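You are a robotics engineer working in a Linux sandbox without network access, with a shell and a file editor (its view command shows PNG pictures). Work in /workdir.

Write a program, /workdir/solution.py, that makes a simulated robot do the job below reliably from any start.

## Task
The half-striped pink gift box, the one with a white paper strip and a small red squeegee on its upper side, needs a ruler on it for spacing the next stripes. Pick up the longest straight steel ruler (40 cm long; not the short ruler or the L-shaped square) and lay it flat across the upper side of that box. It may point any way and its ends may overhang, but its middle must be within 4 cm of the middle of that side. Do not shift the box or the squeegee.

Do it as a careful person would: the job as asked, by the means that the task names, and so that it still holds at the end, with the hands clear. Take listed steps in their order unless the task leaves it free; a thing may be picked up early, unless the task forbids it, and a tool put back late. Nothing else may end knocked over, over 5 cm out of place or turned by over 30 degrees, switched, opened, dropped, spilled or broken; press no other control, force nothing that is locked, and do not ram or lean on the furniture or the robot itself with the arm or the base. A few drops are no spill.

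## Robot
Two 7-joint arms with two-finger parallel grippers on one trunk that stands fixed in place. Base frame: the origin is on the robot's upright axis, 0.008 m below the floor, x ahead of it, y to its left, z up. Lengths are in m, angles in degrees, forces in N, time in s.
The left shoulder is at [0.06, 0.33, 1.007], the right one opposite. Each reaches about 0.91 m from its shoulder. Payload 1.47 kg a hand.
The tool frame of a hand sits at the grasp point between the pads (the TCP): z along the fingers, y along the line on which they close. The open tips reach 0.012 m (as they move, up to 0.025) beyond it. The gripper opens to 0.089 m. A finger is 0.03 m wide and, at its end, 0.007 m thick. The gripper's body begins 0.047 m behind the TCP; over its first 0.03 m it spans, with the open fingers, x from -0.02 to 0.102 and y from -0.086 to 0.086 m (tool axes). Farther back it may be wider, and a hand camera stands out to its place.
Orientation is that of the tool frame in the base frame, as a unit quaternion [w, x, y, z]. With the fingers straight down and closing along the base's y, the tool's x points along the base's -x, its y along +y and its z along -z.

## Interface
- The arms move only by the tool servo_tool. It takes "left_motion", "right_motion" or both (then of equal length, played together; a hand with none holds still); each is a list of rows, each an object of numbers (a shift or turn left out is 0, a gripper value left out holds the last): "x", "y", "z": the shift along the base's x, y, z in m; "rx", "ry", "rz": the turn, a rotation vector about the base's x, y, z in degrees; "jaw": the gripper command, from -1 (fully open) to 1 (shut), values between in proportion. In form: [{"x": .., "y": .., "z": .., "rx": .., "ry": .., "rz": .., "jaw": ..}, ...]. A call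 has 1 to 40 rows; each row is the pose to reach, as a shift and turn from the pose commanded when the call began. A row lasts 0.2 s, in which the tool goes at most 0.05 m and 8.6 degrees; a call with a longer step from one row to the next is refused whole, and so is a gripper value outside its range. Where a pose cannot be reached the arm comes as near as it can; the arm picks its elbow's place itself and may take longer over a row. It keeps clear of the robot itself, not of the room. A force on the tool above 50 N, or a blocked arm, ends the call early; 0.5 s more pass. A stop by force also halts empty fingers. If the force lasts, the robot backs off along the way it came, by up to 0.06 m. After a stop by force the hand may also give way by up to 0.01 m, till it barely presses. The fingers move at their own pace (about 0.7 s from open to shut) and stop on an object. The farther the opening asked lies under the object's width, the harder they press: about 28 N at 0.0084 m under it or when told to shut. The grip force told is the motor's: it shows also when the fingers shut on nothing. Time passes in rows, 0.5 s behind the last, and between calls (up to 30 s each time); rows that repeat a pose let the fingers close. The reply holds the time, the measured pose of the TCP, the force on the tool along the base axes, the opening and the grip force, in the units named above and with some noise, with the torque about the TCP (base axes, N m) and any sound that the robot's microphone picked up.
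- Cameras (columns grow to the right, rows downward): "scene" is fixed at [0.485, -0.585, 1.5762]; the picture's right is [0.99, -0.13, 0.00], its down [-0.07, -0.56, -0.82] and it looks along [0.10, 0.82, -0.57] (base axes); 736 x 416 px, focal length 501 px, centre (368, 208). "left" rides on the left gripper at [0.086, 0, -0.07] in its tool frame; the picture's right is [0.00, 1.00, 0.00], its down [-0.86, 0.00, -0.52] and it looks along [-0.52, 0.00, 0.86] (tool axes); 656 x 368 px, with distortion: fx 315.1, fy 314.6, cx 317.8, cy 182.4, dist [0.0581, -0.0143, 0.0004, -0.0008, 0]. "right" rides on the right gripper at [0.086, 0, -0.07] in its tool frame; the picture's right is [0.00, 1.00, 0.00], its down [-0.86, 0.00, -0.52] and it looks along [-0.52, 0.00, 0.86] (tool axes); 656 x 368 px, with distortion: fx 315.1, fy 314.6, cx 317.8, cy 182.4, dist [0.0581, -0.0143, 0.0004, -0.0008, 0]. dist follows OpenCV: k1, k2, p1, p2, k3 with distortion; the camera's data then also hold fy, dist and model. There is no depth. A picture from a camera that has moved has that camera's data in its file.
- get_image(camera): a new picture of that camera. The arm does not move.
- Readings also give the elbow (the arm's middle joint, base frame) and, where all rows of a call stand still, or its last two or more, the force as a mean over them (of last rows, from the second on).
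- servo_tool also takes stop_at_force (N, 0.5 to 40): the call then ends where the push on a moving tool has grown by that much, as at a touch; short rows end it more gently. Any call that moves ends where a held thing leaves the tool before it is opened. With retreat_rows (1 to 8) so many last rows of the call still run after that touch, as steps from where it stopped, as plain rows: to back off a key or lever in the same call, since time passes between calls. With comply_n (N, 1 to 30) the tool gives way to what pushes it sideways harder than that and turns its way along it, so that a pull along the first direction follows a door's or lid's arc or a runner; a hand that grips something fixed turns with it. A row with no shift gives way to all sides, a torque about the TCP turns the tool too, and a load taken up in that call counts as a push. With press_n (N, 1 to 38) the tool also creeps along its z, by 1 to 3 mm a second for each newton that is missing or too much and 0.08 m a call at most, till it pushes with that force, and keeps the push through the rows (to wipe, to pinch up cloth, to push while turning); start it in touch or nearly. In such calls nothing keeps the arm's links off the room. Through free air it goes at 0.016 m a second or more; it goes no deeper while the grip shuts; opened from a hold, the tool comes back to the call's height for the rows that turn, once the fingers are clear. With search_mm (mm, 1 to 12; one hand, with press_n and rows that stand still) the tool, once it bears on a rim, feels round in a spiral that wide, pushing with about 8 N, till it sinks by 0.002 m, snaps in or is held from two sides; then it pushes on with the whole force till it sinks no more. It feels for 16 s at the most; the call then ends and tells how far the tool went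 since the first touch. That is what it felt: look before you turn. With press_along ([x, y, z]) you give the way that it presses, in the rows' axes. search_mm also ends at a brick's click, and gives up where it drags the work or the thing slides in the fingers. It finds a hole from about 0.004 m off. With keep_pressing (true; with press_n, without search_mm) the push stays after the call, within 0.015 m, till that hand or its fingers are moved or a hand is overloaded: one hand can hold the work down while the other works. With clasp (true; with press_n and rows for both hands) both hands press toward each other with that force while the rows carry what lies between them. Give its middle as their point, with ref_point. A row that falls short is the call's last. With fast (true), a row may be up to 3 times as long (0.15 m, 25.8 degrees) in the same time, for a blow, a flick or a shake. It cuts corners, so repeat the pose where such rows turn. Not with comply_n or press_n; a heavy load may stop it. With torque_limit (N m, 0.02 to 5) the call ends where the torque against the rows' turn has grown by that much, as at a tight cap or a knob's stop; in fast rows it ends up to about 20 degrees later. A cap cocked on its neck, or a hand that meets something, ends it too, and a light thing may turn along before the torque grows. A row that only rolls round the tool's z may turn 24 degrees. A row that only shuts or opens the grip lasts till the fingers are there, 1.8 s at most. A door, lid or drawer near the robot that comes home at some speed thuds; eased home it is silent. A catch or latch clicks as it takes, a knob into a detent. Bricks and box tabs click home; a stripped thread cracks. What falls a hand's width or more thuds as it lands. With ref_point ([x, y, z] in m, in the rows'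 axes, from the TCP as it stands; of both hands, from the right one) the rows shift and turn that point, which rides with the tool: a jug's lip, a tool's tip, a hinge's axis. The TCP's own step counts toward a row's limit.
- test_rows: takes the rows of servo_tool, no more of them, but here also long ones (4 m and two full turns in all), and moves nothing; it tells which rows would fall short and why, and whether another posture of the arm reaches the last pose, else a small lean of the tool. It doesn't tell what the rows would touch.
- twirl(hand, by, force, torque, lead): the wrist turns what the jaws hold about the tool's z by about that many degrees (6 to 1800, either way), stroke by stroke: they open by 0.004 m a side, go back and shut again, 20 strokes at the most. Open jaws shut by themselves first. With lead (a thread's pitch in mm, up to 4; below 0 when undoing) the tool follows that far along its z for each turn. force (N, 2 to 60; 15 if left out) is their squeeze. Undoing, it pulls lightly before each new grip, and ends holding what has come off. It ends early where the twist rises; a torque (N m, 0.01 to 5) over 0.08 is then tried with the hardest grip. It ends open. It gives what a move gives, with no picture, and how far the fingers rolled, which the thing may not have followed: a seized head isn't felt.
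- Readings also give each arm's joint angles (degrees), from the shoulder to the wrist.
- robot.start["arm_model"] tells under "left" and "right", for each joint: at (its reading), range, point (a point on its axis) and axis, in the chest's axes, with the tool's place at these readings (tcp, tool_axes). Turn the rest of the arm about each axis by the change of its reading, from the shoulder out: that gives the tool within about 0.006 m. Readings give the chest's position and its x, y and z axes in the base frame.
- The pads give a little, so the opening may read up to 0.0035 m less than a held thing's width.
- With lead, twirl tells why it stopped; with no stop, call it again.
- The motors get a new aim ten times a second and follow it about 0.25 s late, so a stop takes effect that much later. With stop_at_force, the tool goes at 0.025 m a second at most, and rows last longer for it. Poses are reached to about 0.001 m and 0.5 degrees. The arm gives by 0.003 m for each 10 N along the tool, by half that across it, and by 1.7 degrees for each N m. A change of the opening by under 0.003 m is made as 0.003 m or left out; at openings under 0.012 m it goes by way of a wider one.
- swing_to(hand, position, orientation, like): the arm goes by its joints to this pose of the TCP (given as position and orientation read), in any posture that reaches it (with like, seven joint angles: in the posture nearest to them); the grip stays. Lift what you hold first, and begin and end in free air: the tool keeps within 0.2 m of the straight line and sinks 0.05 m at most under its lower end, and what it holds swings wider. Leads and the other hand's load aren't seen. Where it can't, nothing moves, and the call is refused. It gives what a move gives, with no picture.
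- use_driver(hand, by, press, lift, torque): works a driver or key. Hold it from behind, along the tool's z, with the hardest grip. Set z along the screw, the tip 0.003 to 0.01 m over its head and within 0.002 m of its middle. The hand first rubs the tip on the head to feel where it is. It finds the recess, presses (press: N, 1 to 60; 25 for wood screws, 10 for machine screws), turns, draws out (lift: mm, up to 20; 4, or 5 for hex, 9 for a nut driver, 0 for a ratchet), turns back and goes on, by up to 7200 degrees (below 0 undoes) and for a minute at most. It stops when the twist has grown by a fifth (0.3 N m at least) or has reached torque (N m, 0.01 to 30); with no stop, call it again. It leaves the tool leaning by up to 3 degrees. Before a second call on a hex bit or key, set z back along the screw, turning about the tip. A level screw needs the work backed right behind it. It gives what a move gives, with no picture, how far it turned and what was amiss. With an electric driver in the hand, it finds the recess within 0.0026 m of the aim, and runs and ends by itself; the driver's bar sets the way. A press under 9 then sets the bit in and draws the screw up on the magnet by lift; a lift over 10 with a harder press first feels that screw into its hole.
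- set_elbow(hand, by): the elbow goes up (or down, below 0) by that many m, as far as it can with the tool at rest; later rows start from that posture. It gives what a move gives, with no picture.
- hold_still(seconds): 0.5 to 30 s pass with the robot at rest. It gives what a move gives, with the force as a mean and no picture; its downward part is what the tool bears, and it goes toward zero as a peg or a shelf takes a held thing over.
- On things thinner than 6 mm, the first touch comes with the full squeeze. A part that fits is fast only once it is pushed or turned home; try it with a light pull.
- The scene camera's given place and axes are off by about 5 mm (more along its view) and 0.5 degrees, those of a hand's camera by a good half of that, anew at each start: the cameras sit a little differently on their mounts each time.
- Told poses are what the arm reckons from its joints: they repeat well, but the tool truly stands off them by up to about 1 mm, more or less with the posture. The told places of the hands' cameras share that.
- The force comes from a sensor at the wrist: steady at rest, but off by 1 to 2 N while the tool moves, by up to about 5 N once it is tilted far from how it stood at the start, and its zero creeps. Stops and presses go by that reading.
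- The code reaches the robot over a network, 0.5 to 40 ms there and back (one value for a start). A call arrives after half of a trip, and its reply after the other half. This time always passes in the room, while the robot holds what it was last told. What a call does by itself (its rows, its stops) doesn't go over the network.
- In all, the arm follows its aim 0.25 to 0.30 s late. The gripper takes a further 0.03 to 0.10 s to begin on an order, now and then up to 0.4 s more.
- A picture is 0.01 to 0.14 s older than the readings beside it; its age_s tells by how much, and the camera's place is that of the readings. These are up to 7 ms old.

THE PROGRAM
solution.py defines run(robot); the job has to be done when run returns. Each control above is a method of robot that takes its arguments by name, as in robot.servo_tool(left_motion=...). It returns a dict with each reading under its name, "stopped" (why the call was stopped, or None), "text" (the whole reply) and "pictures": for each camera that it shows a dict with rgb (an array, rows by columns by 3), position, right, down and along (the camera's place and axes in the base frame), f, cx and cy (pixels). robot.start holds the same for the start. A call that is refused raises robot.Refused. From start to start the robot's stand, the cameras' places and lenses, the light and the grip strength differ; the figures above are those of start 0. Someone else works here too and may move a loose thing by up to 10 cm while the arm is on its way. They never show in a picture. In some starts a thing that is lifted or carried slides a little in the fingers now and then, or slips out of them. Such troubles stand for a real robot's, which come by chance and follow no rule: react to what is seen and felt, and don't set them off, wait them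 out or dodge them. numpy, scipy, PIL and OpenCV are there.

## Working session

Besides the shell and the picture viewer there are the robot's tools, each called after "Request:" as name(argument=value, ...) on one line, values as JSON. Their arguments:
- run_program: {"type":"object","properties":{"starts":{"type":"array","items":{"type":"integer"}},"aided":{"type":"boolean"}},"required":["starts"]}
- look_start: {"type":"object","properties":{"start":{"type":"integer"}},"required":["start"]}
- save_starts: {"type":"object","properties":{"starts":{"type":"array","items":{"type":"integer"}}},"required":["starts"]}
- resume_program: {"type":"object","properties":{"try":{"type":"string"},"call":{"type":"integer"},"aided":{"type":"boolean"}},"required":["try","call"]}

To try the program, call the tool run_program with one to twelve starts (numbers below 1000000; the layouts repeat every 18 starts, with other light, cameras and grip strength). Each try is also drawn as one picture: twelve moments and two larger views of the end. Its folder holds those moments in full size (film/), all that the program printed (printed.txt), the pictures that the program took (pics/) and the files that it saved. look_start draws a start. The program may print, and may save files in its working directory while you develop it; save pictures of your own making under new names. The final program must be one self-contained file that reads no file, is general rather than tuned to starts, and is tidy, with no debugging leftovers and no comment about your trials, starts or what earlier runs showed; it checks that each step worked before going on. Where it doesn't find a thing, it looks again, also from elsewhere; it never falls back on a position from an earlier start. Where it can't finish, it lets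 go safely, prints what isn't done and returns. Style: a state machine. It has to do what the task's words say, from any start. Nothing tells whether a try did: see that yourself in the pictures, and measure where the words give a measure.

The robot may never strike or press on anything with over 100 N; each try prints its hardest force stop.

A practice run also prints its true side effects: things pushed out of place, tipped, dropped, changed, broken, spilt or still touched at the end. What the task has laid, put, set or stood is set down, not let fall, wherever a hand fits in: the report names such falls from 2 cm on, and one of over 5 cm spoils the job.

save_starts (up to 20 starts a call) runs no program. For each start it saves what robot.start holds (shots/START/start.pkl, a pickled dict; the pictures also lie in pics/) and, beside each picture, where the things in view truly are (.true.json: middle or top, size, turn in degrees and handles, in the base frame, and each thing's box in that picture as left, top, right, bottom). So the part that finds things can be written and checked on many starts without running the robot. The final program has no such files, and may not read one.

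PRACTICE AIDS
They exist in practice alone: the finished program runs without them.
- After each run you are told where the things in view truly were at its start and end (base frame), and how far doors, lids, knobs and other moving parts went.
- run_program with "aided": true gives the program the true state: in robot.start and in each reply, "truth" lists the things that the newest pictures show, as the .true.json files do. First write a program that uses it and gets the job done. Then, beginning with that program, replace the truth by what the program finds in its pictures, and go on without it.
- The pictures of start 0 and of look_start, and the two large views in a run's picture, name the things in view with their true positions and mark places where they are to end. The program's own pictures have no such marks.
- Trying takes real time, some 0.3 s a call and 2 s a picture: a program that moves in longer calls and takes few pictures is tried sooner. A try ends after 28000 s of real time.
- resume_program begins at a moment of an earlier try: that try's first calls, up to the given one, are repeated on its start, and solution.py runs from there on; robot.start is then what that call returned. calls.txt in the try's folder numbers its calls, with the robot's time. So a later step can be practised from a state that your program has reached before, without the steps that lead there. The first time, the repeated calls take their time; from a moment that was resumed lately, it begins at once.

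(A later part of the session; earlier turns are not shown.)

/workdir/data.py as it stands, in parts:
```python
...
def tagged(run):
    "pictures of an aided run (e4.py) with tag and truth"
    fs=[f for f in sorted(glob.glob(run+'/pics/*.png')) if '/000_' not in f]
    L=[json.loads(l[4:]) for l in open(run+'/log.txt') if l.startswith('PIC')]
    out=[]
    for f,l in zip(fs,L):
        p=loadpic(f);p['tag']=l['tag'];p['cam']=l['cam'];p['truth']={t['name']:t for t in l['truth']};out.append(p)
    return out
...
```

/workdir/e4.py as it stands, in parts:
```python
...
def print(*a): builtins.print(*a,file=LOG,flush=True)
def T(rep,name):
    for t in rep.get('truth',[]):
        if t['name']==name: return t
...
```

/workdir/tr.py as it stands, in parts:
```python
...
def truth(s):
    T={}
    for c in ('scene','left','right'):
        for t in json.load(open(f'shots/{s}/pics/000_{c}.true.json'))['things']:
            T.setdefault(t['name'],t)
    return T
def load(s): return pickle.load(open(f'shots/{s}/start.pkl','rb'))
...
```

View /workdir/pics/a.png

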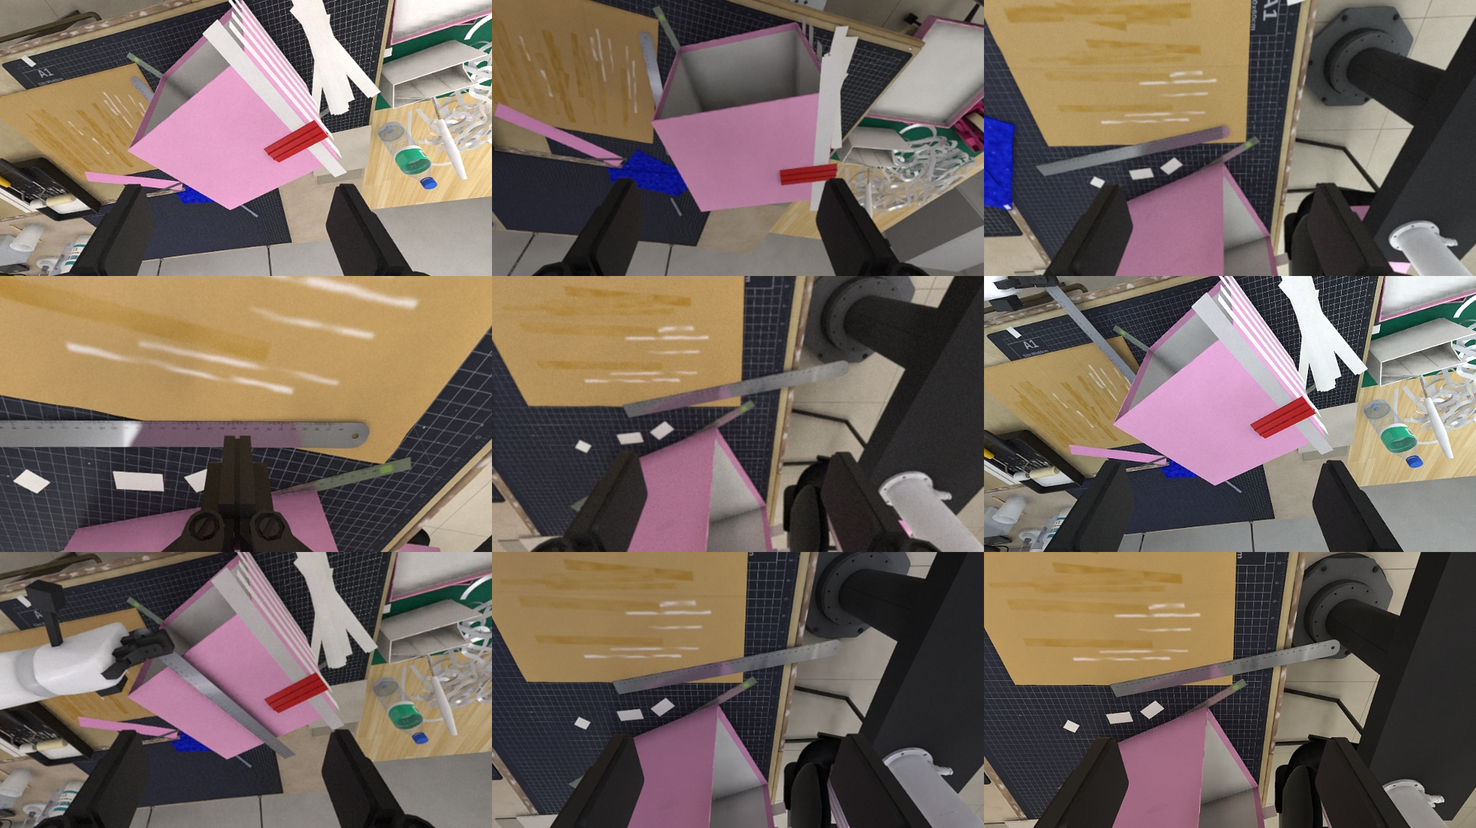

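```bash
cd /workdir; cat > vision.py <<'E'
"""Lay the long steel ruler across the upper side of the half-striped gift box.

The ruler is too thin to be pinched off the bench.  The right hand slides it
with its fingertips until one end overhangs the bench, takes that end by its
faces, and sets the ruler down on the box with the held end overhanging again.
The left hand only carries a camera that watches the box.

Lengths are in m and angles in degrees, all in the robot's base frame.
"""
from dataclasses import dataclass, replace
from enum import Enum, auto
from itertools import product

import cv2
import numpy as np
from scipy.spatial.transform import Rotation

RULER_LENGTH = 0.404
RULER_WIDTH = 0.028
CELL = 0.002                # side of a pixel in a plan view
UP = np.array([0.0, 0.0, 1.0])


# ---------------------------------------------------------------- geometry

def direction(heading):
    angle = np.radians(heading)
    return np.array([np.cos(angle), np.sin(angle), 0.0])


def wrap(angle, period=360.0):
    return (angle + period / 2) % period - period / 2


def turn(axis, angle):
    return Rotation.from_rotvec(np.asarray(axis, float) * angle, degrees=True)


def at_height(point, z):
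    return np.array([point[0], point[1], z])


def flat_distance(a, b):
    return float(np.hypot(a[0] - b[0], a[1] - b[1]))


def rotation_of(quaternion):
    w, x, y, z = quaternion
    return Rotation.from_quat([x, y, z, w])


@dataclass
class Ruler:
    middle: np.ndarray
    heading: float          # from the near end to the far end
    score: float = 0.0

    def point(self, from_near_end):
        return self.middle + (from_near_end - RULER_LENGTH / 2) * direction(self.heading)

    def distance_to(self, other):
        return max(flat_distance(self.point(s), other.point(s)) for s in (0.0, RULER_LENGTH))


@dataclass
class Box:
    middle: np.ndarray      # of the upper side
    heading: float          # of the edges that point most nearly away from the robot
    half: np.ndarray        # half sizes along and across that heading
    squeegee: np.ndarray    # points of the squeegee

    def gap(self, points):
        """Level distance from points to the box's outline, negative inside it."""
        axes = np.array([direction(self.heading), direction(self.heading + 90)])
        beyond = np.abs((np.asarray(points) - self.middle) @ axes.T) - self.half
        return np.linalg.norm(np.maximum(beyond, 0), axis=-1) + np.minimum(beyond.max(axis=-1), 0)


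@dataclass
class BenchEdge:
    heading: float          # square to the edge, into the bench
    offset: float

    def depth(self, point):
        """How far inside the edge a point lies."""
        return float(point @ direction(self.heading)) - self.offset


# ---------------------------------------------------------------- pictures

class Grid:
    """A level raster: columns run along a heading, rows across it to the left."""

    def __init__(self, middle, heading, half_length, half_width, cell=CELL):
        self.middle = np.asarray(middle, float)
        self.along = cell * np.arange(-round(half_length / cell), round(half_length / cell) + 1)
        self.across = cell * np.arange(-round(half_width / cell), round(half_width / cell) + 1)
        self.axes = direction(heading), direction(heading + 90)

    def point(self, row, column):
        return (self.middle + np.multiply.outer(self.along[column], self.axes[0])
                + np.multiply.outer(self.across[row], self.axes[1]))

    def coordinate(self, origin, axis):
        along = (self.along * (self.axes[0] @ axis)).astype(np.float32)
        across = (self.across * (self.axes[1] @ axis) + (self.middle - origin) @ axis).astype(np.float32)
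        return along[None, :] + across[:, None]


class View:
    """A picture in white-balanced Lab colours, with its camera."""

    def __init__(self, reply, camera):
        self.camera = reply["pictures"][camera]
        self.position = np.asarray(self.camera["position"], float)
        self.axes = np.array([self.camera[name] for name in ("right", "down", "along")], float)
        self.lab = self._balanced_lab(self.camera["rgb"])
        self.clear = np.ones(self.lab.shape[:2], np.uint8)
        if camera != "scene":
            self._hide_fingers(reply, camera)

    @staticmethod
    def _balanced_lab(rgb):
        rgb = np.asarray(rgb, np.float32) / 255
        pixels = cv2.blur(rgb, (3, 3)).reshape(-1, 3)
        low, high = pixels.min(axis=1), pixels.max(axis=1)
        white = pixels[low >= np.percentile(low, 99.5)].mean()
        greys = pixels[(high - low < 0.2 * high) & (high < 0.97) & (low > 0.6 * white)]
        cast = np.median(greys / greys.mean(axis=1, keepdims=True), axis=0) if len(greys) else 1.0
        balanced = np.clip(0.9 * rgb / (cast * max(white, 0.05)), 0, 1)
        return cv2.cvtColor(balanced.astype(np.float32), cv2.COLOR_RGB2Lab)

    def _hide_fingers(self, reply, hand):
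        tool = rotation_of(reply[hand + "_orientation"])
        inner = reply[hand + "_gripper_width"] / 2
        outline = ((-0.003, 0.027 - 0.25 * inner), (0.011, 0.027 - 0.25 * inner),
                   (-0.006, -0.047), (0.045, -0.047))
        for side in (-1, 1):
            corners = [(x, side * (inner + y), z) for x in (-0.018, 0.018) for y, z in outline]
            local = (tool.apply(corners) + reply[hand + "_position"] - self.position) @ self.axes.T
            pixels = np.stack(self._pixels(*local.T), axis=1)
            cv2.fillConvexPoly(self.clear, cv2.convexHull(pixels.astype(np.int32)), 0)

    def _pixels(self, x, y, depth):
        depth = np.maximum(depth, 1e-3)
        x, y = x / depth, y / depth
        k1, k2 = (float(k) for k in self.camera.get("dist", (0, 0))[:2])
        r2 = np.minimum(x * x + y * y, 2.0)
        scale = 1 + r2 * (k1 + r2 * k2)
        f = self.camera["f"]
        return (float(f) * scale * x + float(self.camera["cx"]),
                float(self.camera.get("fy", f)) * scale * y + float(self.camera["cy"]))

    def plan(self, grid, image=None):
        """The picture as it falls on a grid, and where on the grid it has a clear view."""
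        columns, rows = self._pixels(*(grid.coordinate(self.position, axis) for axis in self.axes))
        image = self.lab if image is None else image
        values = cv2.remap(image, columns, rows, cv2.INTER_LINEAR, borderMode=cv2.BORDER_REPLICATE)
        return values, cv2.remap(self.clear, columns, rows, cv2.INTER_NEAREST) > 0


def mean_over(image, columns, rows):
    return cv2.blur(image.astype(np.float32, copy=False), (columns, rows))


def ramp(value, zero, one):
    return np.clip((value - zero) / (one - zero), 0, 1)


def contrast(a, b):
    difference = a - b
    return np.sqrt(np.einsum("...k,...k", difference, difference))


def is_pink(lab):
    return (lab[..., 0] > 35) & (lab[..., 1] > 14) & (lab[..., 2] < 0.15 * lab[..., 1]) \
        & (lab[..., 2] > -1.1 * lab[..., 1])


def is_red(lab):
    return (lab[..., 1] > 30) & (lab[..., 2] > 0.35 * lab[..., 1]) & (lab[..., 2] < 1.1 * lab[..., 1])


def is_white(lab):
    return (lab[..., 0] > 62) & (np.hypot(lab[..., 1], lab[..., 2]) < 16)


# ---------------------------------------------------------------- finding the bench

def bench_height(first, second, below):
    """The level, under a given height, on which two views agree best."""
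    def agreement(z):
        reach = (first.position[2] - z) / -first.axes[2, 2]
        grid = Grid(first.position + reach * first.axes[2], 0, 0.7 * reach, 0.9 * reach, 0.007 * reach)
        (a, a_clear), (b, b_clear) = (view.plan(grid, image) for view, image in smooth)
        a, b = a - mean_over(a, 9, 9), b - mean_over(b, 9, 9)
        likeness = mean_over(2 * a * b, 13, 13) / (mean_over(a * a + b * b, 13, 13) + 4)
        return float(np.sum(np.maximum(likeness, 0) ** 3 * (a_clear & b_clear)))

    smooth = [(view, cv2.GaussianBlur(view.lab[..., 0], (0, 0), 1.2)) for view in (first, second)]
    rough = max(np.arange(below - 0.6, below - 0.06, 0.005), key=agreement)
    return float(max(rough + np.arange(-0.005, 0.0055, 0.001), key=agreement))


def find_bench_edge(view, z):
    """The bench's near edge, in a view from above the bench.

    The dark cutting mat ends in the plainest long line; the bench ends at the
    last line that runs parallel to that one a little nearer to the robot.
    """
    middle = at_height(view.position + 0.15 * view.axes[2], z)
    best = None
    for heading in np.arange(-25, 25.1, 0.5):
        grid = Grid(middle, heading, 0.35, 0.2)
        lab, clear = view.plan(grid)
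        light = mean_over(lab[..., 0], 3, 3)
        inside = np.roll(mean_over(light, 17, 5), -10, 1)
        step = ramp(np.roll(light, 2, 1) - np.roll(light, -2, 1), 8, 40) * (inside < 35)
        clear = mean_over(clear, 9, 1) > 0.99
        strength = (step * clear).sum(axis=0) / np.maximum(clear.sum(axis=0), 100)
        column = 30 + int(np.argmax(strength[30:len(strength) // 2 + 10]))
        if best is None or strength[column] > best[0]:
            best = strength[column], heading, grid, lab[clear[:, column] & clear[:, column - 24]], column
    strength, heading, grid, lab, column = best
    if strength < 0.45 or len(lab) < 30:
        return None
    band = mean_over(lab, 1, 15)[:, column - 24:column + 2]
    lines = np.percentile(contrast(band[:, 2:], band[:, :-2]), 30, axis=0)
    outermost = column - 23 + int(np.argmax(lines >= min(6.0, lines.max())))
    return BenchEdge(float(heading), float(grid.point(0, outermost) @ direction(heading)))


# ---------------------------------------------------------------- finding the ruler

def steel_band(view, grid):
    """How much each cell looks like the centre line of a ruler-wide steel band along the grid."""
    lab, clear = view.plan(grid)
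    lab[..., 0] = 45 * np.log(lab[..., 0] + 12)
    bands = mean_over(lab, 9, 3)
    edge = round(RULER_WIDTH / 2 / CELL)
    inner = [np.roll(bands, side * (edge - 2), 0) for side in (-1, 1)]
    outer = [np.roll(bands, side * (edge + 2), 0) for side in (-1, 1)]
    uneven = np.maximum(contrast(inner[0], bands), contrast(inner[1], bands))
    steps = [contrast(a, b) ** 2 for a, b in zip(inner, outer)]
    sides = [step / (step + (6 + 1.2 * uneven) ** 2) for step in steps]
    colour = (inner[0] + inner[1] + bands) / 3
    light = np.exp(colour[..., 0] / 45) - 12
    steel = (ramp(colour[..., 2], 14, 6) * ramp(colour[..., 2], -30, -20) * ramp(colour[..., 1], 30, 20)
             * ramp(light, 12, 22) * (0.3 + 0.7 * ramp(light, 80, 66)))
    clear = mean_over(clear, 9, 2 * edge + 7) > 0.99
    return steel * (0.5 * np.minimum(*sides) + 0.25 * (sides[0] + sides[1])) * clear, clear, lab


def ruler_along(view, middle, heading, lengthwise, sideways):
    """The best place for a whole ruler of this heading within a window."""
    half = round(RULER_LENGTH / 2 / CELL)
    end_margin, side_margin = half + 30, 12
    grid = Grid(middle, heading, lengthwise + end_margin * CELL, sideways + side_margin * CELL)
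    band, clear, lab = steel_band(view, grid)
    across = mean_over(lab, 3, 7)
    step = contrast(np.roll(across, 2, 1), np.roll(across, -2, 1))
    ends = step / (step + 12) * clear
    beyond = mean_over(band, 21, 1)
    body = mean_over(band, 2 * half + 1, 1)
    score = 0.8 * body
    for side in (-1, 1):
        score += body * (0.15 * np.roll(ends, side * half, 1) - 0.4 * np.roll(beyond, side * (half + 15), 1))
    score = score[side_margin:-side_margin, end_margin:-end_margin]
    row, column = np.unravel_index(np.argmax(score), score.shape)
    return Ruler(grid.point(row + side_margin, column + end_margin), float(heading), float(score[row, column]))


def best_of(rulers):
    return max(rulers, key=lambda ruler: ruler.score)


def ruler_near(view, guess, shift, swing):
    """The best fit within a shift and a swing of a guess."""
    rough = best_of(ruler_along(view, guess.middle, guess.heading + change, shift, shift)
                    for change in np.arange(-swing, swing + 0.1, 1.0))
    return best_of(ruler_along(view, rough.middle, rough.heading + change, 0.02, 0.006)
                   for change in np.arange(-0.75, 0.8, 0.25))


def ruler_anywhere(view, middle, radius):
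    """The best fit of any heading around a place."""
    rough = [ruler_along(view, middle, heading, radius, radius) for heading in range(-90, 90, 2)]
    rough.sort(key=lambda ruler: -ruler.score)
    return best_of(ruler_near(view, ruler, 0.02, 2) for ruler in rough[:5])


def band_in_place(view, ruler):
    """How well the part of a ruler that a close view shows lies on its expected line."""
    def fit(change):
        grid = Grid(ruler.point(0.12), ruler.heading + change, 0.11, 0.036)
        band, clear, _ = steel_band(view, grid)
        return float((band.sum(axis=1) / np.maximum(clear.sum(axis=1), 25))[12:-12].max())

    return max(fit(change) for change in np.arange(-4, 4.1, 1.0))


# ---------------------------------------------------------------- finding the box

def squeegee_mask(view):
    """The largest red patch that borders on pink, or None."""
    lab = cv2.blur(view.lab, (3, 3))
    count, labels, stats, _ = cv2.connectedComponentsWithStats(is_red(lab).astype(np.uint8))
    pink = is_pink(lab)
    for label in sorted(range(1, count), key=lambda k: -stats[k, cv2.CC_STAT_AREA]):
        if stats[label, cv2.CC_STAT_AREA] < 60:
            break
        patch = (labels == label).astype(np.uint8)
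        around = cv2.dilate(patch, np.ones((13, 13), np.uint8)) > cv2.dilate(patch, np.ones((7, 7), np.uint8))
        if (pink & (lab[..., 0] > 50))[around].mean() > 0.25:
            return patch.astype(np.float32)
    return None


def squeegee_place(first, second):
    """The squeegee's middle, from the level on which two views of it coincide, or None."""
    masks = [squeegee_mask(view) for view in (first, second)]
    if any(mask is None for mask in masks):
        return None

    def overlap(z):
        drop = first.position[2] - z
        grid = Grid(first.position + drop / -first.axes[2, 2] * first.axes[2], 0,
                    1.6 * drop, 2.0 * drop, 0.008 * drop)
        a, b = (np.multiply(*view.plan(grid, mask)) for view, mask in zip((first, second), masks))
        shared = np.minimum(a, b)
        return shared.sum() / max(np.maximum(a, b).sum(), 1.0), z, grid, shared

    def best(levels):
        return max(map(overlap, levels), key=lambda result: result[0])

    rough = best(first.position[2] - np.arange(0.12, 0.7, 0.01))[1]
    share, _, grid, shared = best(rough + np.arange(-0.008, 0.0085, 0.001))
    return grid.point(*np.nonzero(shared > 0.5)).mean(axis=0) if share > 0.6 else None


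def find_box(views, near):
    """The pink side under the squeegee, as all the views show it on the level of `near`, or None."""
    mask = squeegee_mask(views[-1])
    if mask is None:
        return None
    grid = Grid(near, 0, 0.45, 0.45)
    red = np.multiply(*views[-1].plan(grid, mask)) > 0.5
    plans = [view.plan(grid) for view in views]
    pink = np.all([is_pink(lab) | is_red(lab) | ~clear for lab, clear in plans], axis=0)
    pink &= np.any([clear for _, clear in plans], axis=0)
    disc = cv2.getStructuringElement(cv2.MORPH_ELLIPSE, (15, 15))
    beside_red = cv2.dilate(red.astype(np.uint8), disc) > 0
    pink = cv2.morphologyEx((pink & ~beside_red).astype(np.uint8), cv2.MORPH_OPEN, disc)
    _, labels, stats, _ = cv2.connectedComponentsWithStats(pink)
    touching = set(labels[cv2.dilate(beside_red.astype(np.uint8), disc) > 0]) - {0}
    if not touching:
        return None
    cells = np.nonzero(labels == max(touching, key=lambda k: stats[k, cv2.CC_STAT_AREA]))
    points = grid.point(*cells)
    (x, y), size, angle = cv2.minAreaRect(points[:, :2].astype(np.float32))
    if min(size) < 0.12 or max(size) > RULER_LENGTH or len(points) * CELL ** 2 < 0.75 * size[0] * size[1]:
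        return None
    heading = wrap(angle, 90.0)
    middle = np.array([x, y, near[2]])
    half = np.array([np.abs((points - middle) @ direction(heading + a)).max() for a in (0, 90)])
    for quarter in range(4):
        outward, axis = heading + 90 * quarter, quarter % 2
        strip = strip_width(views, middle + half[axis] * direction(outward), outward, half[1 - axis])
        middle += strip / 2 * direction(outward)
        half[axis] += strip / 2
    return Box(middle, heading, half, grid.point(*np.nonzero(red)))


def strip_width(views, border, outward, half_length):
    """The width of a paper strip that hides the box's side beyond a border of the pink, or 0."""
    grid = Grid(border + 0.026 * direction(outward), outward, 0.02, 0.9 * half_length)
    plans = [view.plan(grid)[0] for view in views]
    covered = np.all([is_white(lab) | is_red(lab) for lab in plans], axis=0).mean(axis=0) > 0.6
    return 0.004 + CELL * int(np.argmin(covered)) if covered[0] and not covered.all() else 0.0
E
cat > ev.py <<'E'
from vision import *; from data import *; import tr,time,sys
np.set_printoptions(suppress=True,precision=3,linewidth=200)
def mkview(p,cam,width=0.089):
    rep={'pictures':{cam:p}}
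    if cam!='scene':
        A=np.array([p['right'],p['down'],p['along']]).T; B=np.array([[0,1,0],[-.856,0,-.517],[-.517,0,.856]]).T
        R=Rotation.from_matrix(A@B.T);q=R.as_quat()
        rep[cam+'_orientation']=[q[3],*q[:3]];rep[cam+'_position']=p['position']-R.apply([0.086,0,-0.07]);rep[cam+'_gripper_width']=width
    return View(rep,cam)
def rerr(r,t):
    d=r.middle-t['centre'];h=t['yaw']+180
    return f"{r.score:.2f}({d@direction(h)*1e3:+.0f},{d@direction(h+90)*1e3:+.0f},{wrap(r.heading-h,180):+.1f})"
if __name__=='__main__':
  if 'start' in sys.argv:
    for s in range(18):
        d=tr.load(s);t=tr.truth(s)['long steel ruler'];o=[];t0=time.time()
        for c in ('right','scene'):
            v=View(d,c);r=ruler_anywhere(v,[0.65,-0.15,t['centre'][2]],0.35)
            o.append(c+' '+rerr(r,t)+' near '+rerr(ruler_near(v,Ruler(np.array(t['centre']),t['yaw']+180),0.02,2),t))
        print(s,*o,round(time.time()-t0,1))
  else:
    for s in S:
        P=tagged(f'runs/005_start{s}');T=tr.truth(s);top=T['gift box upper side'];r0=T['long steel ruler']
        bc=np.array(top['top'])+0.0205*direction(top['yaw']+180)
        a,b=mkview(P[0],'left'),mkview(P[1],'left');sq=squeegee_place(a,b);bx=find_box([a,b],sq-0.005*UP)
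        print(s,'box',(bx.middle-bc)*1e3//1,round(bx.heading-top['yaw']-90,1),bx.half*2,[(find_box([v],bx.middle).middle-bc)[:2]*1e3//1 for v in (a,b)],end=' ')
        d=tr.load(s);look=[p for p in P if p['tag']=='look'][0]
        print('z',round(bench_height(View(d,'right'),mkview(look,'right'),bc[2])-r0['centre'][2],3))
        ty=r0['yaw']+167;end=np.array(r0['centre'])+0.2025*direction(r0['yaw']);o=[]
        for p in P:
            t=p['truth'].get('long steel ruler')
            if not t: continue
            g=Ruler(np.array(t['centre']),t['yaw']+180)
            if p['tag'] in('look','after'):
                v=mkview(p,'right');e=find_bench_edge(v,g.middle[2]-0.004)
                o.append(p['tag']+' '+rerr(ruler_anywhere(v,g.middle,0.15),t)+(f' e{e.depth(end)*1e3:.0f},{e.heading-ty:.0f}' if e else ' noedge'))
            if p['tag']=='hover': o.append('hov %.2f'%band_in_place(mkview(p,'right',0),g))
            if p['tag'] in('held','end'): o.append(p['tag']+' '+rerr(ruler_near(mkview(p,'left'),g,0.05,15),t))
        print('   ',*o)
E
python3 ev.py start > o1.txt & python3 ev.py; wait; cat o1.txt
```

```text
0 box [ 7.  0. -4.] -0.6 [0.276 0.272] [array([ 7., -2.]), array([6., 3.])] z -0.007
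    look 0.84(+0,+0,-0.2) e126,-0 hov 0.80 after 0.65(+2,+0,-0.8) e127,-0 held 0.66(+6,-2,+0.2) end 0.72(+2,+0,-0.2)
2 box [ 9.  2. -4.] 0.3 [0.276 0.268] [array([ 9., -2.]), array([9., 6.])] z -0.008
    look 0.85(+2,-0,-0.2) e128,-0 hov 0.85 after 0.74(+4,-0,+0.5) e128,-1 hov 0.84 after 0.71(+2,-0,+0.0) e127,0 held 0.67(+12,-2,+0.5) end 0.72(+6,-0,+0.0)
3 box [ 14.  -1. -13.] -0.4 [0.278 0.271] [array([15., -5.]), array([12.,  4.])] z -0.005
    look 0.87(+4,-2,+0.2) e127,0 hov 0.90 after 0.79(+4,-2,+0.5) e126,0 hov 0.82 after 0.73(+4,-2,+0.5) e126,1 held 0.65(-2,+0,+0.0) end 0.74(+0,+0,+0.0)
4 box [ 0. -7. -4.] 0.1 [0.271 0.269] [array([-1., -8.]), array([ 1., -6.])] z -0.006
    look 0.86(+4,-2,-0.2) e129,-0 hov 0.84 after 0.68(+2,-2,+0.8) e129,0 hov 0.77 after 0.70(+2,-2,+0.2) e128,0 held 0.59(-6,-2,-0.5) end 0.73(-6,-4,+0.5)
5 box [  5.   0. -14.] 0.2 [0.275 0.273] [array([ 3., -4.]), array([5., 1.])] z -0.01
    look 0.71(-4,-2,-0.5) e132,-0 hov 0.89 after 0.74(-2,-2,-0.5) e131,-1 hov 0.81 after 0.63(-2,-2,-0.5) e131,0 held 0.65(-6,+6,-0.5) end 0.73(-6,+6,+0.5)
6 box [  9.   1. -11.] 0.4 [0.278 0.267] [array([10., -1.]), array([9., 4.])] z 0.002
    look 0.82(+4,+2,+0.0) e130,-0 hov 0.84 after 0.77(+8,-0,+0.0) e130,0 held 0.60(-4,+2,+0.5) end 0.72(-0,+2,+0.2)
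9 box [ 8. -1. -5.] -0.2 [0.274 0.269] [array([ 9., -4.]), array([8., 2.])] z -0.009
    look 0.84(+2,+0,-0.2) e127,-1 hov 0.87 after 0.78(+2,+0,+0.0) e126,-0 hov 0.83 after 0.67(+2,-0,+0.8) e119,-0 held 0.65(+4,-4,+0.5) end 0.74(+4,-4,+0.2)
11 box [ 8.  1. -9.] 0.4 [0.275 0.272] [array([ 6., -3.]), array([8., 3.])] z -0.001
    look 0.86(-4,-0,-0.2) e137,-0 hov 0.82 after 0.63(+2,-0,+0.0) e135,-0 hov 0.81 after 0.65(-4,-0,-0.5) e135,0 held 0.66(-2,+2,+0.5) end 0.72(+0,+2,+0.0)
0 right 0.84(-2,-4,-0.2) near 0.84(-2,-4,-0.2) scene 0.78(+1,-3,-0.5) near 0.78(-0,-2,-0.2) 4.0
1 right 0.86(+2,-2,+0.0) near 0.86(+2,-2,+0.0) scene 0.79(+0,-9,+0.0) near 0.80(-0,-10,+0.0) 3.8
2 right 0.83(-1,-3,-0.2) near 0.84(+0,-4,-0.2) scene 0.85(+15,+18,+0.0) near 0.84(+14,+18,+0.0) 3.9
3 right 0.89(+1,-2,+0.2) near 0.89(+2,-2,+0.2) scene 0.85(-9,-4,+1.0) near 0.84(-10,-4,+1.0) 3.8
4 right 0.83(+2,-2,-0.2) near 0.84(+2,-0,-0.2) scene 0.73(-8,+7,-0.2) near 0.72(-8,+6,-0.2) 3.7
5 right 0.78(-10,+2,-0.2) near 0.75(-10,+2,-0.5) scene 0.81(-2,+8,-0.5) near 0.79(-2,+8,-0.5) 4.1
6 right 0.88(+4,-2,+0.0) near 0.88(+4,-2,+0.0) scene 0.77(-4,-5,-0.2) near 0.75(-6,-4,-0.5) 4.0
7 right 0.80(-1,+2,-0.2) near 0.80(-2,+2,-0.2) scene 0.78(-6,+17,-0.2) near 0.76(-8,+16,-0.5) 4.0
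8 right 0.83(+4,-7,-0.2) near 0.82(+4,-8,-0.2) scene 0.84(-2,+8,-0.2) near 0.84(-2,+8,-0.2) 4.0
9 right 0.82(-3,-3,+0.0) near 0.80(-2,-4,-0.2) scene 0.82(-6,+2,-0.8) near 0.82(-6,+2,-0.8) 4.0
10 right 0.84(+0,-6,-0.2) near 0.83(-0,-6,-0.2) scene 0.83(-7,-10,-0.2) near 0.83(-8,-10,-0.2) 4.1
11 right 0.87(-1,+7,-0.2) near 0.87(+0,+6,-0.2) scene 0.84(+2,+6,+0.0) near 0.84(+2,+6,+0.0) 4.0
12 right 0.81(+3,-1,+0.0) near 0.82(+2,-0,+0.0) scene 0.85(+7,+2,+0.2) near 0.86(+8,+2,+0.2) 4.1
13 right 0.83(-6,-6,-0.2) near 0.81(-6,-6,-0.2) scene 0.89(+4,-2,+0.0) near 0.89(+4,-2,+0.2) 3.9
14 right 0.86(-3,-1,+0.5) near 0.84(-2,-0,+0.5) scene 0.73(-1,+7,-0.5) near 0.75(-2,+8,-0.2) 3.8
15 right 0.87(-2,+5,+0.2) near 0.85(-2,+4,+0.2) scene 0.80(-10,-2,-0.2) near 0.80(-10,-2,-0.2) 3.8
16 right 0.89(+5,-0,+0.2) near 0.89(+6,-0,+0.2) scene 0.82(+4,-7,+0.2) near 0.80(+4,-8,+0.2) 4.0
17 right 0.85(-2,-0,+0.5) near 0.84(-2,+0,+0.5) scene 0.83(-3,+1,-0.2) near 0.84(-2,+2,-0.2) 3.9
```

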